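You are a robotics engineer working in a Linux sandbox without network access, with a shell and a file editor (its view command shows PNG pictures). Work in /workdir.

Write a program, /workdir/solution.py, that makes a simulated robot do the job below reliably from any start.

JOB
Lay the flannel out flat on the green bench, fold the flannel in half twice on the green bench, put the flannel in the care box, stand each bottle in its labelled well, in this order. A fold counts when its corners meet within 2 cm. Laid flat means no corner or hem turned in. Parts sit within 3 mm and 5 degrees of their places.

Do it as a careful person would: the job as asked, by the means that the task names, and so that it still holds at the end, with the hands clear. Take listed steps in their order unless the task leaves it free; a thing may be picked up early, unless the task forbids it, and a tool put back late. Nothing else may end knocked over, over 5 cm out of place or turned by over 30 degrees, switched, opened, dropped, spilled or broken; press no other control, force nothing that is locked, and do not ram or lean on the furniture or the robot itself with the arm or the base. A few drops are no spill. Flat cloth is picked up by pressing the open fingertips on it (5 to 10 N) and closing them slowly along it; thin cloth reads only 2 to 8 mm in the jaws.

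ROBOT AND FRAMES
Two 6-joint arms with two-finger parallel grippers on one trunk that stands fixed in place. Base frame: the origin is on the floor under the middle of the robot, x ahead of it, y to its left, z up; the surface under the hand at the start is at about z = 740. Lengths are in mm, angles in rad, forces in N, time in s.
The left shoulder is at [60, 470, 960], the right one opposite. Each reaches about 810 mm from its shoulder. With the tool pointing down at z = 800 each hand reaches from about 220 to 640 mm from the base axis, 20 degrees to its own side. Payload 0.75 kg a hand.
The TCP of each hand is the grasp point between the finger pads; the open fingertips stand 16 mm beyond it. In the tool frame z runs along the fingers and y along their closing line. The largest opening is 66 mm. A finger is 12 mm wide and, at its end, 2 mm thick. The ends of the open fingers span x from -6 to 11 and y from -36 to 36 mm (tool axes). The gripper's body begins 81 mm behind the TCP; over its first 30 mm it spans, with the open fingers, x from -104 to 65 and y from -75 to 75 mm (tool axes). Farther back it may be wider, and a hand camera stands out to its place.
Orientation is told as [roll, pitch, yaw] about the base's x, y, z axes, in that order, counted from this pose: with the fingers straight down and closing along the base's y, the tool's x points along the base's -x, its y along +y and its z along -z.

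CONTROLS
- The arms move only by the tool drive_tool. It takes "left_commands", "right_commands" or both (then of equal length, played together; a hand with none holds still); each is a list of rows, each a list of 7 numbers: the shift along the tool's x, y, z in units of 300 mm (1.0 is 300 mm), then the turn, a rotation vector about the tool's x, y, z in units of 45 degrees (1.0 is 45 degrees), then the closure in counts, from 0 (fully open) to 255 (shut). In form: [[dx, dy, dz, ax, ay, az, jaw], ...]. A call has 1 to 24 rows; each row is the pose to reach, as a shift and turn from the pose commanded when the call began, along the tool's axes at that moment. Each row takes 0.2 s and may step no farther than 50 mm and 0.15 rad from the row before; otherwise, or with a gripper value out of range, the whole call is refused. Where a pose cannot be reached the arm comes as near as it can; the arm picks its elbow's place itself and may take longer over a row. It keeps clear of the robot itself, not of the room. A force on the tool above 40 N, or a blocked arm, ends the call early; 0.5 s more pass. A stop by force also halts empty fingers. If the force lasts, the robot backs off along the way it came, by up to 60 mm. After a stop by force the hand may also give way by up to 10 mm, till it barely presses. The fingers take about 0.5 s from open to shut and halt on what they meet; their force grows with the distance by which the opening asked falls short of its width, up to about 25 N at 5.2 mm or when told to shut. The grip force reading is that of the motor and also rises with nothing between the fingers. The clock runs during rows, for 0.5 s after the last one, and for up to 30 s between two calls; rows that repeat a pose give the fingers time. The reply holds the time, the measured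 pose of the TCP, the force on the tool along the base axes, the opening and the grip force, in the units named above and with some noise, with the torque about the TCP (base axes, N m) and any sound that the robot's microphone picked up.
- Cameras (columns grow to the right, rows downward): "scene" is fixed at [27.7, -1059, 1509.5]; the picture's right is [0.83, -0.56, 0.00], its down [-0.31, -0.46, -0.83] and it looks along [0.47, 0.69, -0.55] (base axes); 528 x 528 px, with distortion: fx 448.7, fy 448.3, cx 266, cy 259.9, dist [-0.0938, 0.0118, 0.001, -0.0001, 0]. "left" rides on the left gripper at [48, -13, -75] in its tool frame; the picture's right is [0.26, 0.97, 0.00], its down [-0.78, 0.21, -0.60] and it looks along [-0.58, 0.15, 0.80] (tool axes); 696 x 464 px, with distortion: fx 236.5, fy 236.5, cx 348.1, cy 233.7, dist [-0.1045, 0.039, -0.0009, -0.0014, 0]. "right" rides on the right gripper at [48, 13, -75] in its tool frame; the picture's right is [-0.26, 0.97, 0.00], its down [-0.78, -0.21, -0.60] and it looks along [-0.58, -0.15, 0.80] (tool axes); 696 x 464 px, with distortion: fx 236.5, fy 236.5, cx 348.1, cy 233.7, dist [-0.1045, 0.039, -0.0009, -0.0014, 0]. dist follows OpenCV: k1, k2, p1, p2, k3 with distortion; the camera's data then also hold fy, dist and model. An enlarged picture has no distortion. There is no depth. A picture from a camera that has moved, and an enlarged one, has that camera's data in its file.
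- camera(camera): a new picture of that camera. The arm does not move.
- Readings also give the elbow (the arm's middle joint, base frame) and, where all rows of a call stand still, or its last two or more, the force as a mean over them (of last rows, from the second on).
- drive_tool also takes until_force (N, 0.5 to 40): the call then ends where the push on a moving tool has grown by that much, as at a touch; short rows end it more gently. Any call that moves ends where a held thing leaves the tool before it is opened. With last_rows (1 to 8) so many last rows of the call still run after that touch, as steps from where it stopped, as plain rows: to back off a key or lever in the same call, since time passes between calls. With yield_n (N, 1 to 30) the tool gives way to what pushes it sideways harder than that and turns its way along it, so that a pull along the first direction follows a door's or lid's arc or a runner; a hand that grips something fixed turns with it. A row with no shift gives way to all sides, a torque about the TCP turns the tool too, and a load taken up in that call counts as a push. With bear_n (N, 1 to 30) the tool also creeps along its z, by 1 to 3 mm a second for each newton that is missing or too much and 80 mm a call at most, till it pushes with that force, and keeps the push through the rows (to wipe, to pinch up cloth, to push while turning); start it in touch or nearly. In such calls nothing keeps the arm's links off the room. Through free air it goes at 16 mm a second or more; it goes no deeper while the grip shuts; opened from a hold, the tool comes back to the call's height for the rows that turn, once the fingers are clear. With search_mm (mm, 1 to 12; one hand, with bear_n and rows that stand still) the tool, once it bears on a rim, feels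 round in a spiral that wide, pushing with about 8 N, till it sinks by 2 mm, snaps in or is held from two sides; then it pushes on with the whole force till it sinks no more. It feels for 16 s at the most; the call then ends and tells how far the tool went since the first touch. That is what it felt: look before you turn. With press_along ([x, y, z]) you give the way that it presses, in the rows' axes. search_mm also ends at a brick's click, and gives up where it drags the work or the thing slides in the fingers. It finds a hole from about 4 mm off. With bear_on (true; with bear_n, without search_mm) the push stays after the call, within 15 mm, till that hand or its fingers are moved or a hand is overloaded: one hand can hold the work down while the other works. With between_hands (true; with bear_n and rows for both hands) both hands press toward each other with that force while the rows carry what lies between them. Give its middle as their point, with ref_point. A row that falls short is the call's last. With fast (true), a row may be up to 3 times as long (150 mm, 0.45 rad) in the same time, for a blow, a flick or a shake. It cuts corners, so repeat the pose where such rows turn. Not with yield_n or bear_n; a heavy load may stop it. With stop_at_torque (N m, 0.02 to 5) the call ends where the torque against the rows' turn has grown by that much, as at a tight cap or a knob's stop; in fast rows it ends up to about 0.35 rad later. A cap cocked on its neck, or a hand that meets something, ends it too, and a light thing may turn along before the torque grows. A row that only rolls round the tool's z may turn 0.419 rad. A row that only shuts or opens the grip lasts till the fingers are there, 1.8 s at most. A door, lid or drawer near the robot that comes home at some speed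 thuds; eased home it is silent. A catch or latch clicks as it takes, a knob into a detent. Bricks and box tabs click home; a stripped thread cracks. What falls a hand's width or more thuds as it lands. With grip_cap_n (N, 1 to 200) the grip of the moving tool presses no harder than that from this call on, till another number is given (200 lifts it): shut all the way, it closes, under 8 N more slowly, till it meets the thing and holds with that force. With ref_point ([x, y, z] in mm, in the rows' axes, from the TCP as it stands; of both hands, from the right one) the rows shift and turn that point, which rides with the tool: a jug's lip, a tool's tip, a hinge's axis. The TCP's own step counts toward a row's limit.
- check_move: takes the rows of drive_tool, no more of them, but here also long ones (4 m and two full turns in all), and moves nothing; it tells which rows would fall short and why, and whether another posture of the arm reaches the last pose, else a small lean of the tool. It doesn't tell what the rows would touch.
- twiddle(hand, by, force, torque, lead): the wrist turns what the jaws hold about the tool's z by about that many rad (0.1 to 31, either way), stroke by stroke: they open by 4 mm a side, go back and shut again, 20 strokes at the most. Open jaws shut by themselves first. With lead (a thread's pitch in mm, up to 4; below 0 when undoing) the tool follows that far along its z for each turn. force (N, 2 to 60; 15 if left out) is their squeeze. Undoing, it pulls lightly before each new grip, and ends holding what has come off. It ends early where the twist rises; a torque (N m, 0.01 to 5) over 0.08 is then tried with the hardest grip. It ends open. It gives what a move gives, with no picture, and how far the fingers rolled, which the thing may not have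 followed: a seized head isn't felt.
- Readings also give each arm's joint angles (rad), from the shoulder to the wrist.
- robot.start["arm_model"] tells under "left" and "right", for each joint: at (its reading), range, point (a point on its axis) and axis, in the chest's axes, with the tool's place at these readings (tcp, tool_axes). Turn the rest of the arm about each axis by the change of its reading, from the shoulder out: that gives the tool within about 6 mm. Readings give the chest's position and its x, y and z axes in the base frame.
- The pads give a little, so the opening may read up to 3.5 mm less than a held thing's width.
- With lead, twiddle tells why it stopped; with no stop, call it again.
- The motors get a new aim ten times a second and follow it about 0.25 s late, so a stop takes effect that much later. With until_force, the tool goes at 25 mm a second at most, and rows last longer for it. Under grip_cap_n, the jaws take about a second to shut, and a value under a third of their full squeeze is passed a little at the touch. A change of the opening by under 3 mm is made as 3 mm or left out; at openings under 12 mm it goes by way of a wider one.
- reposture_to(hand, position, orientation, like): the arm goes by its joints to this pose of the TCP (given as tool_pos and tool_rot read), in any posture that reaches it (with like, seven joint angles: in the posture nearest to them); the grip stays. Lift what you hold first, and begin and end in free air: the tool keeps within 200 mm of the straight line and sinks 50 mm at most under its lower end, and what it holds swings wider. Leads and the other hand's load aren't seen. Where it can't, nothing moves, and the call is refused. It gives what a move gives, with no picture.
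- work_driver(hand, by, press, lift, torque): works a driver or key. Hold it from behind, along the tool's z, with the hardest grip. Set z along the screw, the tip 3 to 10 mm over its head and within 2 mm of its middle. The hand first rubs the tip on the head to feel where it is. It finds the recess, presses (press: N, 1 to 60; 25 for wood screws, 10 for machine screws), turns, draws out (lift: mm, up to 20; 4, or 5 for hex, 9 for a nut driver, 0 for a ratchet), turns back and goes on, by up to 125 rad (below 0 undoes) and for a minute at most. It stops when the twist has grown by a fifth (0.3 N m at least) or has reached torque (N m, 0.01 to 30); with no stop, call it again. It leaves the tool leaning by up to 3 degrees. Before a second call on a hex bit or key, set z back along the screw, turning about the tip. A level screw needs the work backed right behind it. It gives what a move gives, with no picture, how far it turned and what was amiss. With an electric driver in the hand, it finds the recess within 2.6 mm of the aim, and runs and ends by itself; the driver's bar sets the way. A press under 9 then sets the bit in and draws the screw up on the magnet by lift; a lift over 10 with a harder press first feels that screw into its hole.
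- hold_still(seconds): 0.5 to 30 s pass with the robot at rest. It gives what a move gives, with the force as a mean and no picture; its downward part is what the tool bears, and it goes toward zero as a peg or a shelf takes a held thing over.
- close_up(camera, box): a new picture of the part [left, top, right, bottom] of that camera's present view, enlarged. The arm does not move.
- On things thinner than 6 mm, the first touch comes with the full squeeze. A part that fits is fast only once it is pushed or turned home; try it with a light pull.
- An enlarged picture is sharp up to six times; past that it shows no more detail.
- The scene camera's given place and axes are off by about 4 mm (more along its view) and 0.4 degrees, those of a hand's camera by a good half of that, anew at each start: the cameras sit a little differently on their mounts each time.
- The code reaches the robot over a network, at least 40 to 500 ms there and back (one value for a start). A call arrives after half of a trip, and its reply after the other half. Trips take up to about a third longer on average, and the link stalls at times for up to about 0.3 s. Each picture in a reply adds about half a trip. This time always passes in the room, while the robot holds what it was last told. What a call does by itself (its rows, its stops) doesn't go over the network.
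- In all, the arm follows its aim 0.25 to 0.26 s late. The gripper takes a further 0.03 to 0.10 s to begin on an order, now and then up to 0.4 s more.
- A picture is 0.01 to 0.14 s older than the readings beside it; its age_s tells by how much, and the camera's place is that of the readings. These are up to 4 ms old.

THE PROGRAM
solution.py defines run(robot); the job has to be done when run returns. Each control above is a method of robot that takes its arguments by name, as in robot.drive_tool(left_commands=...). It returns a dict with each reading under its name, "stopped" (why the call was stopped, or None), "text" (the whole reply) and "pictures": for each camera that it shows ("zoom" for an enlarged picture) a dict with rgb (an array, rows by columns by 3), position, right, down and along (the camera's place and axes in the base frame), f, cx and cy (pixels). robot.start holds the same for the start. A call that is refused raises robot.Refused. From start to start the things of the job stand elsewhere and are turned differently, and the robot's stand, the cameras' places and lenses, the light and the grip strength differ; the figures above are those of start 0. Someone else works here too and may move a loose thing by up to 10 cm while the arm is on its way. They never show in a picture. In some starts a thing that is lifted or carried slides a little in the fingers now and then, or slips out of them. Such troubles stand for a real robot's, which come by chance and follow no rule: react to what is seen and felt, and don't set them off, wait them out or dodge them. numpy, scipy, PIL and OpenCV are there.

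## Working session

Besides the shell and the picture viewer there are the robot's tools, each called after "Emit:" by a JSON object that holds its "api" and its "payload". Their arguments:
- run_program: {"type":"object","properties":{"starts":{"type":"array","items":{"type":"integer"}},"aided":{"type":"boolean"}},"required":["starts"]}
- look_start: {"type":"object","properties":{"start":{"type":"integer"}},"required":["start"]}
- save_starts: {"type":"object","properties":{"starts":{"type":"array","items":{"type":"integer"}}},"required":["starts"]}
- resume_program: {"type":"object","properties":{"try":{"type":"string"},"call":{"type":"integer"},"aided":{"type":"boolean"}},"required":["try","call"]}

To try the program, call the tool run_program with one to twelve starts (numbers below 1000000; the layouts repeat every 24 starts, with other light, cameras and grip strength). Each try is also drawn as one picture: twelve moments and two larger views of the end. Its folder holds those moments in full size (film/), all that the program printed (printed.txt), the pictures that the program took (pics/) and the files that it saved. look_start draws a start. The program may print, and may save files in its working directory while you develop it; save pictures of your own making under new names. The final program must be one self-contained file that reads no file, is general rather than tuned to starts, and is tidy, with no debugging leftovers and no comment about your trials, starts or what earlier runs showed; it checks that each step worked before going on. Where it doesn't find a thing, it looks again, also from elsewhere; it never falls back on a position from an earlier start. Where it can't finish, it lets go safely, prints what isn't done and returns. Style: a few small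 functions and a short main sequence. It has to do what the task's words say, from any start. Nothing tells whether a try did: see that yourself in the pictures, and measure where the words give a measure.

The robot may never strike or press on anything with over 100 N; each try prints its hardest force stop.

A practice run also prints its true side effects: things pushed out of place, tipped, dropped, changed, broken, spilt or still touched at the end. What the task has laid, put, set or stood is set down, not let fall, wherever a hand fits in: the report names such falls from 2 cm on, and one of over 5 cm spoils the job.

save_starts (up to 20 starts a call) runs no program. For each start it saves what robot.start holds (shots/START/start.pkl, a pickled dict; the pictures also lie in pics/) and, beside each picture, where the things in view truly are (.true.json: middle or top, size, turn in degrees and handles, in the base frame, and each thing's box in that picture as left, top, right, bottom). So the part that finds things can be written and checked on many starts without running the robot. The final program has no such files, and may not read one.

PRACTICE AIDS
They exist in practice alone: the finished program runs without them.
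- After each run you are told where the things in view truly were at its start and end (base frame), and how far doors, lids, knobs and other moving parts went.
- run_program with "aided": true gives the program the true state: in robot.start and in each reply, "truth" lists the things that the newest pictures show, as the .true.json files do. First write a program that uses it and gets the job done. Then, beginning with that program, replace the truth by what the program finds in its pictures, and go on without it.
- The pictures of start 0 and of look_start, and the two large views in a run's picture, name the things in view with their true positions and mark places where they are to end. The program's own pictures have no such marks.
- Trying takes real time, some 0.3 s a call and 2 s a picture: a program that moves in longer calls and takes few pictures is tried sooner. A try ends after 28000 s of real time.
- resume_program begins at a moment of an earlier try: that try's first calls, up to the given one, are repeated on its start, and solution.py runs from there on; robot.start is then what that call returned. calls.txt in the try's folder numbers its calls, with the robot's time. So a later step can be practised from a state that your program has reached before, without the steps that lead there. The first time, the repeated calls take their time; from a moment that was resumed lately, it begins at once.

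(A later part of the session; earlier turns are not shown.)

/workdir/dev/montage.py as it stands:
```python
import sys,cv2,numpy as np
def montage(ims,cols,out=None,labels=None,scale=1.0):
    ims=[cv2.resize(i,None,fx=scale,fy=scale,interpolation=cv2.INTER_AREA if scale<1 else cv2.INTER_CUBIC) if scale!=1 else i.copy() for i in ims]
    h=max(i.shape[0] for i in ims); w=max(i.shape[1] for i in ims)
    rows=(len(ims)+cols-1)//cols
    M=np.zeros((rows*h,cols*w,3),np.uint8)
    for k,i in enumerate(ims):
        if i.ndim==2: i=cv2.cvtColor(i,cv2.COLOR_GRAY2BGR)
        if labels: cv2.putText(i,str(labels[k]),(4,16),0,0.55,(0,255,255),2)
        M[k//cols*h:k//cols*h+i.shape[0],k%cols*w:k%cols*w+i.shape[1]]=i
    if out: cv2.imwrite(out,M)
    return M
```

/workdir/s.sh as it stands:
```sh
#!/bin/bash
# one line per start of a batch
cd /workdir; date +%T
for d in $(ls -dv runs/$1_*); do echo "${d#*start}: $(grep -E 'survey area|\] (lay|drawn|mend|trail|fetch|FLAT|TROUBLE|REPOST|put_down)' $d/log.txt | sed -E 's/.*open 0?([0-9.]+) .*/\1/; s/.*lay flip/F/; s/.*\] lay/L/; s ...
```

```bash
cd /workdir && cat src/bottles.py src/dbg.py; cat dev/g54.py dev/gl.py dev/parts
```

```text
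# ---------------------------------------------------------------- seeing the bottles and the box

def greenness(rgb):
    return np.clip((rgb[..., 1] - np.maximum(rgb[..., 0], rgb[..., 2])) / (rgb[..., 1] + 15) / 0.15, 0, 1)


def likeness(view, name, feet, way=UP, sunk=False):
    """How much the picture looks like this bottle (0 to 1) with its foot at each of a grid of places."""
    radius, height, redness = BOTTLES[name]
    sight = view.position - feet
    near = radius * unit(sight - (sight @ way)[..., None] * way)
    body, label, cap = (view.from_above(feet + offset) for offset in (
        0.9 * near + (height - 24) * way if sunk else near + 12 * way, near + 48 * way, 0.6 * near + (height - 5) * way))
    tests = ((np.abs(np.log((body[..., 0] + 1) / (body[..., 1] + 1) / redness)) < 0.23) & (body[..., 1] > 2.1 * body[..., 2]),
             (label.min(-1) > 0.62 * label.max(-1)) & (label[..., 0] > np.maximum(0.88 * label[..., 1], 70)),
             (cap.max(-1) > 1) & (cap.max(-1) < 75) & ~is_green(cap))
    return np.prod([cv2.blur(test.astype(np.float32), (4, 4)) for test in tests], 0)


def fit_bottle(view, name, guess, whole=True):
    """The place near a guess at which the outline of the bottle, or of its lower part, stands out best from the green."""
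    radius, height, _ = BOTTLES[name]
    yaw = bearing(view.position - guess)
    rim = [(toward(yaw + a), radius - 1, 0.5) for a in np.linspace(-1.2, 1.2, 13)]
    rim += [(toward(yaw + side * 1.45), radius, z) for side in (-1, 1) for z in np.linspace(4, height - 30 if whole else 22, 9)]
    rim += [(-toward(yaw + a), 11, height) for a in np.linspace(-1, 1, 7) if whole]
    outer, inner = (np.array([(r + step) * way + z * UP for way, r, z in rim]) for step in (1.5, -1.5))
    for half, step in ((16, 2), (3, 0.25)):
        places = grid(guess, half, step).reshape(-1, 1, 3)
        contrast = (greenness(view.from_above(places + outer)) - greenness(view.from_above(places + inner))).mean(1)
        guess = places[contrast > contrast.max() - 0.02, 0].mean(0)
    return guess, contrast.max()


def find_bottles(rig, names):
    """Where these bottles stand on the bench; one that is seen nowhere is left out."""
    places = grid(rig.bench, BENCH_HALF - 10, 3)
    scores = dict.fromkeys(names, 0.0)
    for look, (x, y) in enumerate(((100, -300), (100, -30), (-100, -400), (100, 250), (-150, 0), (200, -450))):
        point = at_height(rig.bench + [x, y], 0)
        for view in views_of(rig, point, ["right" if point[1] < 100 else "left"]):
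            scores = {name: scores[name] + likeness(view, name, places) * (off_box(rig.box, places) > 5) for name in names}
        if look and all(score.max() > 0.9 for score in scores.values()):
            break
    return {name: places[np.unravel_index(score.argmax(), score.shape)]
            for name, score in scores.items() if score.max() > 0.5}


def find_box(rig):
    """Looks where the box stands now."""
    views = views_of(rig, on_box(rig.box, STILL), ["right"])
    for guess in (rig.box, rough_box(views[0], rig.bench)):
        box, rest = fit_borders(views, lambda view, box: (view, [part[-64:] for part in borders(rig.bench, box, view.position)]),
                                guess, vec(40, 40, 0.2), (20, 12, 6, 4, 3))
        if rest < 1.2:
            rig.box = box
            return views
    raise Trouble("the care box is not to be seen")


def find_well(view, box, name):
    """The middle of the mouth of the well that fits this bottle, and how clearly it shows (0 to 1)."""
    radius = BOTTLES[name][0] + 0.8
    points = on_box(box, grid(vec(0, WELLS), (108, 36), 0.5, STRIP - TOP))
    red = view.from_above(points)[..., 0]
    light = np.clip(red / (np.percentile(red, 75) + 1) - 0.5, 0, 0.5) * 2
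    off = norm(grid(STILL, 24, 0.5)[..., :2]) - radius
    ring = np.sign(off) * (np.abs(off) < 2.5)
    fit = cv2.filter2D(light, -1, ring / np.where(ring > 0, (ring > 0).sum(), (ring < 0).sum()))[40:-40, 40:-40]
    return points[40:-40, 40:-40][fit > fit.max() - 0.01].mean(0), fit.max()


def seated(rig):
    """The places of the bottles that stand in the wells."""
    views = [*find_box(rig), rig.look_at(on_box(rig.box, vec(0, WELLS, 50)), 130)]
    places = on_box(rig.box, grid(vec(0, WELLS), (90, 6), 1.5, 4 - TOP))
    scores = {name: sum(likeness(view, name, places, sunk=True) for view in views) for name in BOTTLES}
    return {name: places[np.unravel_index(score.argmax(), score.shape)] for name, score in scores.items()
            if score.max() > 0.5 and find_well(views[0], rig.box, name)[1] < 0.42}


# ---------------------------------------------------------------- handling the bottles

def around(point, others, tilts):
    """The best axes for the right hand to hold a bottle at this point, clear of other bottles."""
    options = []
    for spin in (0, 0.3, -0.3, 0.6, -0.6, 0.9, -0.9):
        for tilt in tilts:
            axes = facing(bearing(point - SHOULDER["right"]) + spin, tilt)
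            tip = point + TIP * axes[:, 2]
            middles, radii = balls("right", tip, axes)
            cover = np.vstack([tip + FINGER_BALLS[:, :3] @ axes.T, middles[2:]]), np.r_[FINGER_BALLS[:, 3], radii[2:]]
            room = min([room_between(cover, (other + np.outer([20, 50, 84], UP), 18)) for other in others], default=99)
            options.append((100 * tilt + 15 * abs(spin) + 4 * max(10 - room, 0) + 20 * overreach("right", tip, axes), axes))
    return min(options, key=lambda option: option[0])[1]


def pick(rig, name, foot, others):
    """Grips a bottle below its shoulder and notes where its foot is from the fingertips, in the tool's axes."""
    radius, height, _ = BOTTLES[name]
    axes = around(at_height(foot, height - 36), others, np.arange(0, 1.2, 0.04))
    rig.gap["right"] = OPEN
    for back in (110, 70):
        rig.move({"right": [(at_height(foot, height - 36) + back * (UP - 1.2 * axes[:, 2] * [1, 1, 0]), axes)]})
        foot, contrast = fit_bottle(rig.look("right"), name, foot)
        if contrast < 0.45:
            raise Trouble(f"the {name} bottle is no longer where it was")
    tip = at_height(foot, height - 36) + TIP * axes[:, 2]
    rig.settle({"right": (tip + 62 * UP - 10 * axes[:, 2], axes)}, 2.5)
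    rig.move({"right": [(tip - 10 * axes[:, 2], axes)]}, 25)
    rig.settle({"right": (tip, axes)})
    rig.drive({"right": [(STILL, STILL, gap) for gap in (54, 46, 40, 34, 28, 20, 0, 0)]}, may_stop=True)
    if abs(rig.opening("right") - 2 * radius + 1.5) > 4:
        raise Trouble(f"the fingers have missed the {name} bottle")
    seen, contrast = fit_bottle(rig.look("right"), name, foot, whole=False)
    tip, rig.gripped = rig.pose("right")
    rig.held = ((seen if contrast > 0.5 and norm(seen - foot) < 5 else foot) - tip) @ rig.gripped


def held_foot(rig):
    tip, axes = rig.pose("right")
    return tip + axes @ rig.held


def upright(rig, point, others):
    """The right hand's axes for standing the held bottle at this point."""
    axes = rig.gripped
    best = around(at_height(point, 60), others, [tilt_of(axes)])
    return turn(UP * (bearing(np.cross(best[:, 1], UP)) - bearing(np.cross(axes[:, 1], UP)))) @ axes


def with_foot(rig, point, height, axes):
    """The pose that has the held bottle's foot at this height above a point."""
    return at_height(point, height) - axes @ rig.held, axes


def bring(rig, point, height, axes, others):
    """Carries the held bottle to above this point, over whatever is in the way."""
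    start, now = held_foot(rig), rig.pose("right")[1]
    track = np.linspace(start, point, 20)
    over = max(height, 48 if off_box(rig.box, track).min() < 35 else 18)
    if any(norm((track - other)[:, :2]).min() < 75 for other in others):
        over, start = 145, start - 20 * level(start - SHOULDER["right"])
        rig.settle({"right": with_foot(rig, start, over, now)}, 6, 0.1)
    rig.move({"right": [with_foot(rig, start, over, now), with_foot(rig, point, over, axes)]}, 35, ease=3)
    rig.settle({"right": with_foot(rig, point, height, axes)}, 2.5)
    if rig.opening("right") < 20:
        raise Trouble("the bottle has slipped from the fingers")


def lower(rig, point, floor, axes):
    """Lets the held bottle down on a point by small steps till it bears on something; returns how far it is above the floor."""
    height = held_foot(rig)[2] - TOP
    for _ in range(30):
        rig.move({"right": [with_foot(rig, point if height > STRIP - 6 else held_foot(rig), height - 2.5, axes)]})
        before, height = height, held_foot(rig)[2] - TOP
        if height < floor + 0.5 or before - height < 1.2 and rig.reading["right_ft_force"][2] > 10:
            break
    return height - floor


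def leave(rig):
    """Opens the right hand and lifts it off a standing bottle."""
    width = rig.opening("right")
    rig.drive({"right": [(STILL, STILL, min(width + more, OPEN)) for more in (5, 12, 22)]}, may_stop=True)
    tip, axes = rig.pose("right")
    rig.move({"right": [(tip + 70 * UP - 10 * axes[:, 2], axes), leaned("right", tip + 120 * UP - 30 * axes[:, 2], axes)]}, 30)


def free_spot(rig, others):
    """A place beyond the box, away from the flannel's lane, that the right hand reaches well."""
    spots = grid(vec(rig.box[0] + 235, -480), (60, 130), 10).reshape(-1, 3)
    cost = norm(spots - at_height(SHOULDER["right"], 0)) + 0.3 * np.abs(spots[:, 1] + 450)
    cost += 1000 * (np.abs(spots[:, :2] - rig.bench) > BENCH_HALF - 35).any(1)
    return spots[(cost + sum(20 * np.maximum(85 - norm(spots - other), 0) for other in others)).argmin()]


def set_aside(rig, others):
    """Stands the held bottle on a free part of the bench."""
    spot = free_spot(rig, others)
    axes = upright(rig, spot, others)
    bring(rig, spot, 10, axes, others)
    lower(rig, spot, 0, axes)
    leave(rig)


def stand_in_well(rig, name, well, others):
    """Looks at the held bottle's well from close by and lets the bottle down into it."""
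    axes = upright(rig, well, others)
    beside = 54 * level(axes[:, 1]) - 110 * math.sin(tilt_of(axes)) * level(axes[:, 2])
    for off in (0, 1.5, -1.5):
        bring(rig, well + beside, 48, axes, others)
        well, clearness = find_well(rig.look("right"), rig.box, name)
        if clearness < 0.38:
            raise Trouble(f"the well for the {name} bottle is not to be seen")
        aim = well + off * np.cross(UP, level(axes[:, 1]))
        rig.move({"right": [with_foot(rig, aim, 46, axes)]})
        rig.settle({"right": with_foot(rig, aim, 36, axes)}, 1.0)
        if lower(rig, aim, 4, axes) < 11:
            return leave(rig)
    raise Trouble(f"the {name} bottle does not go into its well")


def move_bottle(rig, feet, names, others, into_well):
    """Takes the nearest of the named bottles and stands it aside or, if it is near enough, in its well."""
    name = min(names, key=lambda name: norm(feet[name] - SHOULDER["right"]))
    others = [*others, *(foot for other, foot in feet.items() if other != name)]
    try:
        if into_well and norm((feet[name] - SHOULDER["right"])[:2]) < 622:
            well = find_well(views_of(rig, on_box(rig.box, vec(-60, WELLS, 0)), ["right"])[0], rig.box, name)[0]
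            pick(rig, name, feet[name], others)
            stand_in_well(rig, name, well, others)
        else:
            pick(rig, name, feet[name], others)
            set_aside(rig, others)
    except Trouble:
        if rig.gap["right"] == 0 and rig.opening("right") > 20 and rig.held is not None:
            set_aside(rig, others)
        else:
            leave(rig)
    rig.held = None


def clear_lane(rig):
    """Stands the bottles aside that are where the flannel and the hands have to go."""
    for _ in range(6):
        feet = find_bottles(rig, BOTTLES)
        names = [name for name, foot in feet.items() if foot[1] > lane(rig) - 310 or foot[0] < rig.box[0] + 145]
        if not names:
            return
        move_bottle(rig, feet, names, [], False)


def place_bottles(rig):
    """Stands each bottle in its well."""
    for _ in range(10):
        wells = seated(rig)
        if len(wells) == len(BOTTLES):
            return
        feet = find_bottles(rig, [name for name in BOTTLES if name not in wells])
        if not feet:
            break
        move_bottle(rig, feet, feet, wells.values(), True)
    raise Trouble("not every bottle is seen standing in its well")


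# ================= development aids
import pickle, time, traceback, re
np.set_printoptions(precision=1, suppress=True, linewidth=220, legacy='1.25')
X,Y,Z0=AHEAD,LEFT,STILL
class Spy:
    def __init__(s, robot):
        s.r=robot; s.start=robot.start; s.Refused=robot.Refused; s.n=0; s.truth={}; s.t0=time.time(); s.clock=0; s.note(robot.start)
    def note(s, r):
        s.last=r
        for t in r.get('truth') or []:
            s.truth.setdefault(t['name'],{}).update(t)
        if 'clock' in r: s.clock=r['clock']
    def __getattr__(s, name):
        f=getattr(s.r,name)
        def call(**k):
            r=f(**k); s.n+=1; s.note(r)
            for h in HANDS:
                j=r.get(h+'_joint angles')
                if j and name=='drive_tool' and h+'_commands' in k and (abs(j[4])>1.9 or abs(j[5])<.12 or j[5]<0 or abs(j[6])>2.8): say('WRIST',h,j,r[h+'_tool_pos'])
            if name=='reposture_to': say('REPOSTURE',k['hand'],r[k['hand']+'_joint angles'])
            if r.get('stopped'): say('STOP', r['stopped'][:130])
            if name=='drive_tool':
                t=' | '.join(l for l in r['text'].split('\n') if not re.match(r'^(clock|left_|right_|chest)',l) and l.strip())
                if not r.get('stopped') and re.search('short|near|reach|limit|thud|sound|slid|slip|felt|sank',t): say('TEXT',t[:260])
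            return r
        return call
SPY=RIG=None
def say(*a):
    with open('log.txt','a') as f: print(f'[{SPY.n} t={SPY.clock:.0f} r={time.time()-SPY.t0:.0f}]',*a,file=f)
def dump(view,name):
    im=view.rgb if hasattr(view,'rgb') else view
    cv2.imwrite(f'v{SPY.n:03d}_{name}.jpg',np.clip(im,0,255).astype(np.uint8)[...,::-1],[1,92])
def keep(name,*things):
    def small(t):
        if isinstance(t,View):
            t=copy.copy(t); t.rgb=np.clip(t.rgb,0,255).astype(np.uint8); return dict(t.__dict__)
        if isinstance(t,(list,tuple)): return [small(u) for u in t]
        return t
    pickle.dump([small(things),copy.deepcopy(SPY.truth)],open(f'k{SPY.n:03d}_{name}.pkl','wb'))
def aided(): return 'flannel' in SPY.truth
def own(): return np.array(SPY.truth['flannel']['own_corners']) if aided() else np.zeros((4,3))
def told():
    t=SPY.truth.get('flannel'); return f"{np.array(t['own_corners']).astype(int).tolist()} open {t['lies_open']} top {t['top_z']}" if t else ''
def meet():
    c=own(); return np.sort(norm(c[:,None]-c)[np.triu_indices(4,1)]).round().astype(int).tolist()
def snap(rig,name,point=None,radius=260):
    if point is None: point=vec(*SPY.truth['flannel']['centre']) if aided() else vec(430,80,760)
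    v=rig.look_at(point,radius); dump(v,name); say(name,told(),meet()); return v
def gaps(rig): return [rig.opening(h) for h in HANDS]
def state(rig,h,tag):
    r=rig.reading; say(tag,h,'tip',rig.tip(h),'tilt %.0f'%np.degrees(tilt_of(rig.pose(h)[1])),'gap',r[h+'_finger_gap'],'F',r[h+'_ft_force'])
def cal_text(rig): return 'CAL='+repr(dict(error={k:np.round(v,5).tolist() for k,v in rig.error.items()},bench=np.round(rig.bench,2).tolist(),box=np.round(rig.box,4).tolist()))
def cal_load(rig,c):
    rig.error={k:np.array(v) for k,v in c['error'].items()}; rig.bench=np.array(c['bench']); rig.box=np.array(c['box'])
def begin(robot):
    global SPY,RIG
    SPY=Spy(robot); RIG=Rig(SPY); return RIG
def setup(robot):
    rig=begin(robot); park(rig); find_bench(rig)
    for h in HANDS: calibrate(rig,h)
    say(cal_text(rig)); return rig
def wrap(name,after=None,before=None):
    f=globals().get(name)
    if f is None: return
    def g(*a,**k):
        if before: before(*a,**k)
        r=f(*a,**k)
        if after: after(r,*a,**k)
        return r
    globals()[name]=g
_ti=Trouble.__init__
def _t(s,*a): _ti(s,*a); say('TROUBLE',*a)
Trouble.__init__=_t
_si=Sheet.__init__
def _s(s,rig,views,*a,**k): s.views=views; _si(s,rig,views,*a,**k)
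Sheet.__init__=_s
def plan_view(sheet,half=230):
    "rectified views side by side with the outline"
    g=grid(sheet.middle,half,1,1); out=[]
    best=max(sheet.views,key=lambda v:is_orange(v.from_above(g),v.gain).mean()-2*(v.from_above(g).max(-1)<45).mean()+.03*(v.camera=='scene'))
    im=np.clip(best.from_above(g),0,255).astype(np.uint8)[::-1,::-1].copy()
    px=lambda p:(int(half-(p[1]-sheet.middle[1])),int(half-(p[0]-sheet.middle[0])))
    for p in sheet.outline[::3]: cv2.circle(im,px(p),0,(255,255,255))
    for p in own(): cv2.circle(im,px(p),4,(0,0,255),1)
    return im,px
def _survey(s,rig,*a):
    keep('survey',s.views,rig.bench); c=s.corners()
    say('survey area %.0f'%s.area,'short',shortfalls(s).round(),'miss',s.missing(c).round(),'bulk',[round(s.bulk(p),2) for p in c],told())
    im,px=plan_view(s)
    for p,o,sc in s.tips(): cv2.putText(im,'%.1f'%sc,px(p+o*14+Y*12),0,.45,(255,255,0),1)
    dump(im,'survey')
wrap('survey',_survey)
_pair=lambda r,s,*a,**k: say('pair',r and [(t[0][:2].round().tolist(),'true' if norm((own()-t[0])[:,:2]).min()<14 else 'no','deep' if t[2].any() else 'end',round(tilt_of(t[3]),2),'c%d'%norm((own()-t[0])[:,:2]).argmin()) for t in r.values()])
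wrap('choose_pair',_pair); wrap('hem_pair',_pair)
wrap('pinch',lambda r,rig,poses,gap,*a: say('pinch',r,gap,[(h[0],p[0][:2].round().tolist(),rig.opening(h),'d',int(norm((own()-p[0])[:,:2]).min())) for h,p in poses.items()]))
wrap('stretch',lambda r,rig,p: say('stretched to',int(span(rig)),gaps(rig),rig.reading['left_ft_force'],rig.reading['right_ft_force']),lambda rig,p: say('stretch from',int(span(rig))))
wrap('put_down',None,lambda rig: say('put_down',gaps(rig)))
wrap('trail',None,lambda rig,h: say('trail',h)); wrap('fetch',None,lambda rig,s,st: say('fetch',s.middle,st))
wrap('draw_near',lambda r,rig,s: r is s or say('drawn'))
wrap('lay',None,lambda rig,s,turn_over: say('lay flip' if turn_over else 'lay'))
wrap('sweep',None,lambda rig,c,w: say('mend',c[:2],w[:2]))
def tb(name): return np.array(SPY.truth.get(name+' bottle',{}).get('centre',[0,0,0]))
def _fb(r,view,name,guess,whole=True):
    say('fit',name,'err',(r[0]-tb(name))[:2],'moved',(r[0]-guess)[:2],'contrast %.2f'%r[1],whole)
    if r[1]<.55:
        u=view.project(r[0]+10*UP).astype(int); x,y=np.clip(u[0]-150,0,396),np.clip(u[1]-150,0,164); im=view.rgb.copy()
        for p in view.project(np.array([r[0]+BOTTLES[name][0]*toward(a) for a in np.arange(0,6.28,.3)])): cv2.circle(im,tuple(p.round().astype(int)),0,(0,255,255))
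        dump(im[y:y+300,x:x+300],'held')
wrap('fit_bottle',_fb)
wrap('find_bottles',lambda r,rig,n: say('bottles',{k:(v[:2].round().tolist(),int(norm((v-tb(k))[:2]))) for k,v in r.items()}))
wrap('find_box',lambda r,rig: say('box',np.round(rig.box[:2],1),round(rig.box[2],3),SPY.truth.get('care box',{}).get('top')))
def _fw(r,view,box,name):
    say('well',name,((r[0]-at_height(box,0))@turn(UP*box[2])),'clear %.2f'%r[1])
    im=view.from_above(grid(r[0],60,.4,STRIP))[::-1,::-1].copy(); cv2.circle(im,(150,150),int((BOTTLES[name][0]+.8)/.4),(255,0,0),1); dump(im,'well')
wrap('find_well',_fw)
wrap('pick',lambda r,rig,n,*a: say('picked',n,'held',rig.held,'tilt %.2f'%tilt_of(rig.gripped),'gap',rig.opening('right')))
wrap('lower',lambda r,rig,p,f,a: say('lowered to %.1f'%r,'off',(held_foot(rig)-p)[:2],rig.reading['right_ft_force']))
wrap('seated',lambda r,rig: say('seated',list(r)))

def _snap(name,radius=200): return lambda r,rig,*a: (snap(rig,name,None,radius),say('gaps',gaps(rig)))
wrap('first_fold',_snap('fold1')); wrap('second_fold',_snap('fold2',130)); wrap('turn_round',_snap('turned',130)); wrap('put_in_box',_snap('boxed',150))
wrap('clamp',lambda r,rig,h,*a: say('clamp',h,rig.opening(h)))
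wrap('take_end',_snap('end_taken'))
wrap('unevenness',lambda r,stack,size:(say('neat',r,sides(stack.corners())-np.tile(size,2)/2,meet()),keep('neat',stack.views,RIG.bench,RIG.box,size),dump(stack.views[-1],'neat')))
wrap('flatten',lambda r,rig: snap(rig,'FLAT'))
wrap('take_fold',_snap('taken',130))
wrap('get_bearings',lambda r,rig: say(cal_text(rig)))
LIMIT=200
class Abort(Exception): pass
def _lim(*a,**k):
    if time.time()-SPY.t0>LIMIT: raise Abort()
wrap('survey',None,_lim)
def run(robot):
    rig=resumed(robot)
    land(rig,AHEAD if rig.tip('left')[0]<450 else -AHEAD)
    try: flatten(rig)
    except Abort: pass
def hview(rig,h,p,name):
    "close oblique look by a hand, cropped round p"
    t,a=reaching(h,at_height(p,0),0,.35); rig.gap[h]=OPEN
    rig.move({h:[(at_height(p,0)+95*unit(UP-a[:,2])-25*level(p-SHOULDER[h]),a)]}); v=rig.look(h); u=v.project(p).astype(int)
    x,y=np.clip(u[0]-90,0,516),np.clip(u[1]-90,0,284); dump(v.rgb[y:y+180,x:x+180],name); say(name,told())
def best_axes(h,p,yaw):
    return min([o for y in (yaw,yaw+math.pi,yaw-math.pi) for o in pinch_poses(h,p,y)],key=lambda o:o[0])[2]
def tips(rig,name,hands=HANDS):
    ims=[]
    for h in hands:
        u=rig.look(h).project(rig.tip(h)) if h not in TIPPX else TIPPX[h]; TIPPX[h]=u
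        v=rig.look(h,[u[0]-120,u[1]-80,u[0]+120,u[1]+80]); ims.append(cv2.resize(v.rgb,(480,320))[::-1,::-1])
    dump(np.vstack(ims),name); say(name,told(),[rig.tip(h) for h in hands])
TIPPX={}
cloth bottles fold main
```

```bash
cd /workdir && cat dev/fe.py; python3 dev/fe.py 101; python3 dev/fe.py 094; ./s.sh 101 | head -40
```

```text
import sys,glob,re,ast,numpy as np
for d in sorted(sum((glob.glob(f'/workdir/runs/{b}_*') for b in sys.argv[1:]),[])):
    o=[]
    for l in open(d+'/log.txt'):
        m=re.search(r'\] (FLAT|fold1|end_taken|fold2|boxed) (\[\[.*\]\])',l)
        if not m: continue
        c=np.array(ast.literal_eval(m[2]))
        if m[1]=='FLAT' or not o and m[1]!='FLAT':
            e=c-c.mean(0); idx=np.argsort(np.arctan2(e[:,1],e[:,0])) if m[1]=='FLAT' else None  # NR FR FL NL
            if idx is None: break
            q=c[idx]; o.append('\n   flat '+str(np.linalg.norm(np.roll(q,-1,0)-q,axis=1).round().astype(int).tolist())); continue
        q=c[idx][:,:2]
        if m[1] in('fold1','end_taken'): o.append(f"{m[1][:5]} R{(q[1]-q[0]).tolist()} L{(q[2]-q[3]).tolist()}")
        else: o.append(f"{m[1]} {(q-q[:2].mean(0)).round().astype(int).tolist()} ={np.linalg.norm(c[:,None]-c,axis=-1).max():.0f}")
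    if o: print(d[-11:],*o)
101_start72 
   flat [310, 287, 312, 290] fold1 R[6, 4] L[6, 4] end_t R[6, 5] L[3, 7] fold2 [[-2, -2], [2, 2], [12, 2], [10, 12]] =19 boxed [[1, 0], [-1, 0], [-10, -2], [-7, -13]] =16
101_start73 
   flat [309, 295, 307, 296] fold1 R[6, -3] L[2, -3] end_t R[5, -1] L[-1, -1] fold2 [[-2, 1], [2, -1], [0, 5], [2, 8]] =10 boxed [[2, 1], [-2, -1], [-4, -10], [-2, -20]] =22 
   flat [280, 308, 297, 310] fold1 R[16, -1] L[2, -3] end_t R[15, 0] L[8, -7] fold2 [[-8, 0], [8, 0], [11, 10], [13, 12]] =26 boxed [[6, 1], [-6, -1], [-10, -11], [-15, -17]] =29
101_start75 
   flat [312, 286, 309, 294] fold1 R[1, -5] L[-1, -4] end_t R[0, -4] L[5, -7] fold2 [[0, 2], [0, -2], [-2, 6], [2, 10]] =16 boxed [[0, -2], [0, 2], [-1, -6], [-3, -10]] =16
101_start76 
   flat [312, 283, 310, 291] fold1 R[4, -3] L[3, -11] end_t R[4, -3] L[3, -12] fold2 [[-2, 2], [2, -2], [-6, 0], [-5, 1]] =10 boxed [[2, 0], [-2, 0], [1, -2], [2, -6]] =11
101_start77 
   flat [287, 306, 295, 308] fold1 R[7, 3] L[1, 1] end_t R[7, 4] L[2, -3] fold2 [[-3, -2], [3, 2], [-4, 8], [-3, 12]] =18 boxed [[1, 1], [-1, -1], [-5, -13], [-8, -17]] =21
101_start78 
   flat [287, 309, 288, 310] fold1 R[7, 5] L[0, 0] end_t R[6, 5] L[5, -1] fold2 [[-2, -2], [2, 2], [-5, 4], [-3, 14]] =26 boxed [[0, 0], [0, 0], [0, -4], [-4, -16]] =25
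101_start80 
   flat [288, 316, 285, 311] fold1 R[7, -3] L[6, -3] end_t R[6, -2] L[10, -13] fold2 [[-3, 2], [3, -2], [-1, -2], [4, 2]] =9 boxed [[1, -2], [-1, 2], [-2, 2], [-4, -4]] =9
101_start82 
   flat [303, 287, 311, 291] fold1 R[-3, 3] L[5, -1] end_t R[-3, 3] L[7, 1] fold2 [[1, -2], [-1, 2], [-5, 2], [-9, 10]] =19 boxed [[-2, 0], [2, 0], [10, -2], [14, -13]] =23
101_start83 
   flat [286, 310, 297, 311] fold1 R[8, 4] L[4, 0] end_t R[7, 4] L[8, -6] fold2 [[-3, -2], [3, 2], [-1, 5], [2, 10]] =15 boxed [[2, 1], [-2, -1], [-8, -4], [-16, -15]] =25
094_start49 
   flat [291, 310, 281, 287] fold1 R[28, 6] L[0, 10] end_t R[24, 8] L[-1, 7] fold2 [[-14, -4], [14, 4], [-2, 6], [3, 24]] =37 boxed [[15, 6], [-15, -6], [0, -11], [-8, -34]] =46
094_start51 
   flat [299, 264, 307, 288] fold1 R[16, 31] L[0, 0] end_t R[15, 30] L[-3, 2] fold2 [[-7, -14], [7, 14], [-24, 8], [13, 10]] =38 boxed [[7, 13], [-7, -13], [15, -12], [-14, -19]] =38
094_start55 
   flat [308, 296, 314, 290] fold1 R[5, -3] L[7, 2] end_t R[5, -2] L[5, 2] fold2 [[-2, 0], [2, 0], [-4, -2], [-2, 6]] =11 boxed [[0, -1], [0, 1], [-2, 0], [-4, -11]] =15
094_start56 
   flat [313, 292, 311, 292] fold1 R[2, 0] L[7, -2] end_t R[2, 2] L[5, -1] fold2 [[-1, -1], [1, 1], [2, -8], [-53, 76]] =100
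094_start58 
   flat [313, 282, 306, 294] fold1 R[8, -3] L[2, -17] end_t R[6, -1] L[-2, -15] fold2 [[-2, 1], [2, -1], [-16, 13], [-8, 3]] =28 boxed [[0, -2], [0, 2], [14, -4], [8, -6]] =21
094_start63 
   flat [289, 307, 260, 306] fold1 R[6, 11] L[1, 4] end_t R[5, 10] L[6, 3] fold2 [[-2, -5], [2, 5], [-59, 25], [-38, 14]] =64 boxed [[0, 4], [0, -4], [52, -24], [20, -10]] =59
094_start65 
   flat [305, 293, 311, 280] fold1 R[2, -1] L[2, -6] end_t R[2, -1] L[13, -2] fold2 [[-2, 0], [2, 0], [-6, -6], [-1, 2]] =9 boxed [[2, -1], [-2, 1], [-2, 3], [-2, -4]] =12
094_start68 
   flat [299, 286, 308, 291] fold1 R[17, 13] L[6, 13] end_t R[14, 15] L[-1, 13] fold2 [[-12, -6], [12, 6], [4, -22], [8, -2]] =30
094_start70 
   flat [280, 309, 294, 304] fold1 R[12, -1] L[-1, -2] end_t R[10, -1] L[0, -3] fold2 [[-4, 0], [4, 0], [-20, 14], [10, 16]] =32 boxed [[2, -1], [-2, 1], [-2, -19], [-11, -34]] =36
02:04:45
57: .25 f .29 L .62 f t .35 L .56 L .85 .8 d L .77 L .84 .78 d L .84 f t .43 L .92 L .96 .91 d L .94 F 
72: .17 L .41 L .83 .75 d L .97 .97 ! p t .21 L .57 L .52 L .91 L 
73: .28 L .55 L .98 .98 ! p t .25 L .5 L .95 m m .95 L .95 m m .97 m m m .96 .96 ! p t 
74: .24 L .48 L ! p .49 L .95 m .97 m .97 L .87 L .97 m m m .95 m m m .96 .91 d L .96 m m m m .94 .91 d L .98 m m .98 L .96 m m m .96 m m .95 F .87 L .95 m m m 
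75: .24 L .54 L .97 m .97 L .95 m m .95 .92 d L .94 m m m m .96 m m m m .96 .84 d L .96 L .98 m .98 L .96 m m .96 F .82 m .82 L .98 m m m .98 .98 
76: .24 f .27 L .54 L .98 m .98 L .98 m m .98 L .98 .98 
77: .28 f .38 L .63 L .97 m m m .97 L .97 .97 
78: .23 f .33 L .59 L .98 .98 ! 
79: .26 f .29 L .48 L .46 L .5 L .5 f t .27 L .44 L .53 L .93 L .97 .95 d L .96 m m m .97 F .87 m m .86 L ! 
80: ! .24 f .27 L .54 L .97 .97 
82: .24 f .28 L .4 L .96 m m m .94 m m m m m m .9 L .98 m m m .98 .98 ! p t .2 L .48 L .63 L .44 L .97 m m 
83: .22 f .23 L .79 L .89 L .99 .99 
```

```bash
cd /workdir && grep -h -E '\] (fold2|turned|taken|boxed) ' runs/101_*/log.txt | sed -E 's/\[([0-9]+) t=[0-9]+ r=[0-9]+\]//' | python3 -c "
import sys,re,ast,numpy as np
for l in sys.stdin:
    m=re.search(r'(\w+) (\[\[.*\]\]) open (\S+) top (\S+) (\[.*\])',l); c=np.array(ast.literal_eval(m[2])); print(m[1],(np.sort(c[:,2])-740).tolist(),m[4],m[5][-4:],end=' | ' if m[1]!='boxed' else '\n')
"; ls runs/101_start78; cat dev/mv.py; ls runs/*/k*_neat.pkl | wc -l
```

```text
fold2 [1, 2, 3, 5] 761.0  19] | turned [1, 2, 2, 4] 761.0  19] | taken [1, 2, 3, 5] 775.0  17] | boxed [5, 7, 8, 9] 768.0  16]
fold2 [1, 2, 5, 7] 770.0  10] | turned [1, 2, 5, 6] 764.0  10] | taken [1, 3, 4, 6] 775.0  13] | boxed [5, 6, 8, 10] 774.0  22]
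fold2 [2, 3, 6, 12] 772.0  26] | turned [1, 3, 6, 11] 772.0  22] | taken [1, 3, 6, 10] 781.0  23] | boxed [5, 6, 10, 12] 777.0  29]
fold2 [6, 8, 15, 20] 760.0  16] | turned [6, 8, 15, 18] 758.0  15] | taken [5, 7, 14, 18] 767.0  16] | boxed [9, 11, 19, 22] 765.0  16]
fold2 [1, 3, 8, 8] 762.0  10] | turned [1, 3, 6, 7] 759.0 , 9] | taken [1, 2, 6, 9] 773.0 , 9] | boxed [5, 7, 13, 14] 773.0  11]
fold2 [1, 4, 6, 12] 770.0  18] | turned [1, 4, 6, 10] 765.0  16] | taken [1, 5, 6, 10] 767.0  16] | boxed [8, 10, 11, 14] 773.0  21]
fold2 [1, 4, 15, 22] 767.0  26] | turned [1, 4, 16, 22] 764.0  26] | taken [1, 4, 16, 22] 768.0  27] | boxed [5, 8, 20, 23] 767.0  25]
fold2 [1, 3, 6, 6] 759.0 , 9] | turned [1, 2, 7, 10] 755.0  12] | taken [1, 2, 6, 9] 767.0  10] | boxed [5, 7, 9, 12] 767.0 , 9]
fold2 [3, 11, 13, 13] 772.0  19] | turned [2, 13, 13, 15] 781.0  21] | taken [2, 11, 13, 13] 780.0  17] | boxed [5, 16, 16, 18] 780.0  23]
fold2 [1, 5, 6, 9] 770.0  15] | turned [1, 5, 7, 12] 768.0  17] | taken [1, 5, 6, 9] 772.0  16] | boxed [7, 9, 9, 13] 768.0  25]
calls.txt
film
film.png
k065_survey.pkl
k078_survey.pkl
k113_survey.pkl
k139_survey.pkl
k191_neat.pkl
k205_corner.pkl
k234_neat.pkl
log.txt
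pics
printed.txt
solution.py
v065_survey.jpg
v078_survey.jpg
v113_survey.jpg
v139_survey.jpg
v140_FLAT.jpg
v154_fold1.jpg
v176_end_taken.jpg
v187_fold2.jpg
v191_neat.jpg
v202_turned.jpg
v205_corner.jpg
v222_in.jpg
v226_taken.jpg
v231_boxed.jpg
v234_neat.jpg
v247_well.jpg
v265_well.jpg
v292_well.jpg
v301_well.jpg
v323_well.jpg
v334_well.jpg
v343_well.jpg
v358_well.jpg
v385_well.jpg
v387_end.jpg
import sys,glob,cv2,os
sys.path.insert(0,'/workdir/dev')
from montage import montage
pat=sys.argv[1]; cols=int(sys.argv[2]) if len(sys.argv)>2 else 4; sc=float(sys.argv[3]) if len(sys.argv)>3 else .75
f=sorted(glob.glob(pat))
if len(sys.argv)>4: f=eval('f['+sys.argv[4]+']')
ims=[cv2.imread(x) for x in f]
ims=[cv2.resize(i,None,fx=528/max(i.shape[:2]),fy=528/max(i.shape[:2]),interpolation=cv2.INTER_AREA) for i in ims]
montage(ims,cols,'/workdir/dev/m0.png',[(x.split('/')[-2].split('start')[-1]+' ' if '*' in pat.split('/')[1] else '')+os.path.basename(x)[:-4] for x in f],sc); print(len(f))
44
```

```bash
cd /workdir && python3 - <<'E'
import sys,glob,cv2
sys.path.insert(0,'dev')
from montage import montage
f=[]
for s in (78,75,82,83):
    d=f'runs/101_start{s}/'
    f+= [sorted(glob.glob(d+'v*_fold2.jpg'))[0],sorted(glob.glob(d+'v*_neat.jpg'))[0],sorted(glob.glob(d+'v*_corner.jpg'))[0],sorted(glob.glob(d+'v*_neat.jpg'))[1]]
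ims=[cv2.imread(x) for x in f]
ims=[cv2.resize(i,None,fx=528/max(i.shape[:2]),fy=528/max(i.shape[:2]),interpolation=cv2.INTER_AREA) for i in ims]
montage(ims,4,'dev/m0.png',[x[14:-4] for x in f],.75)
E
```

```text
(no output)
```

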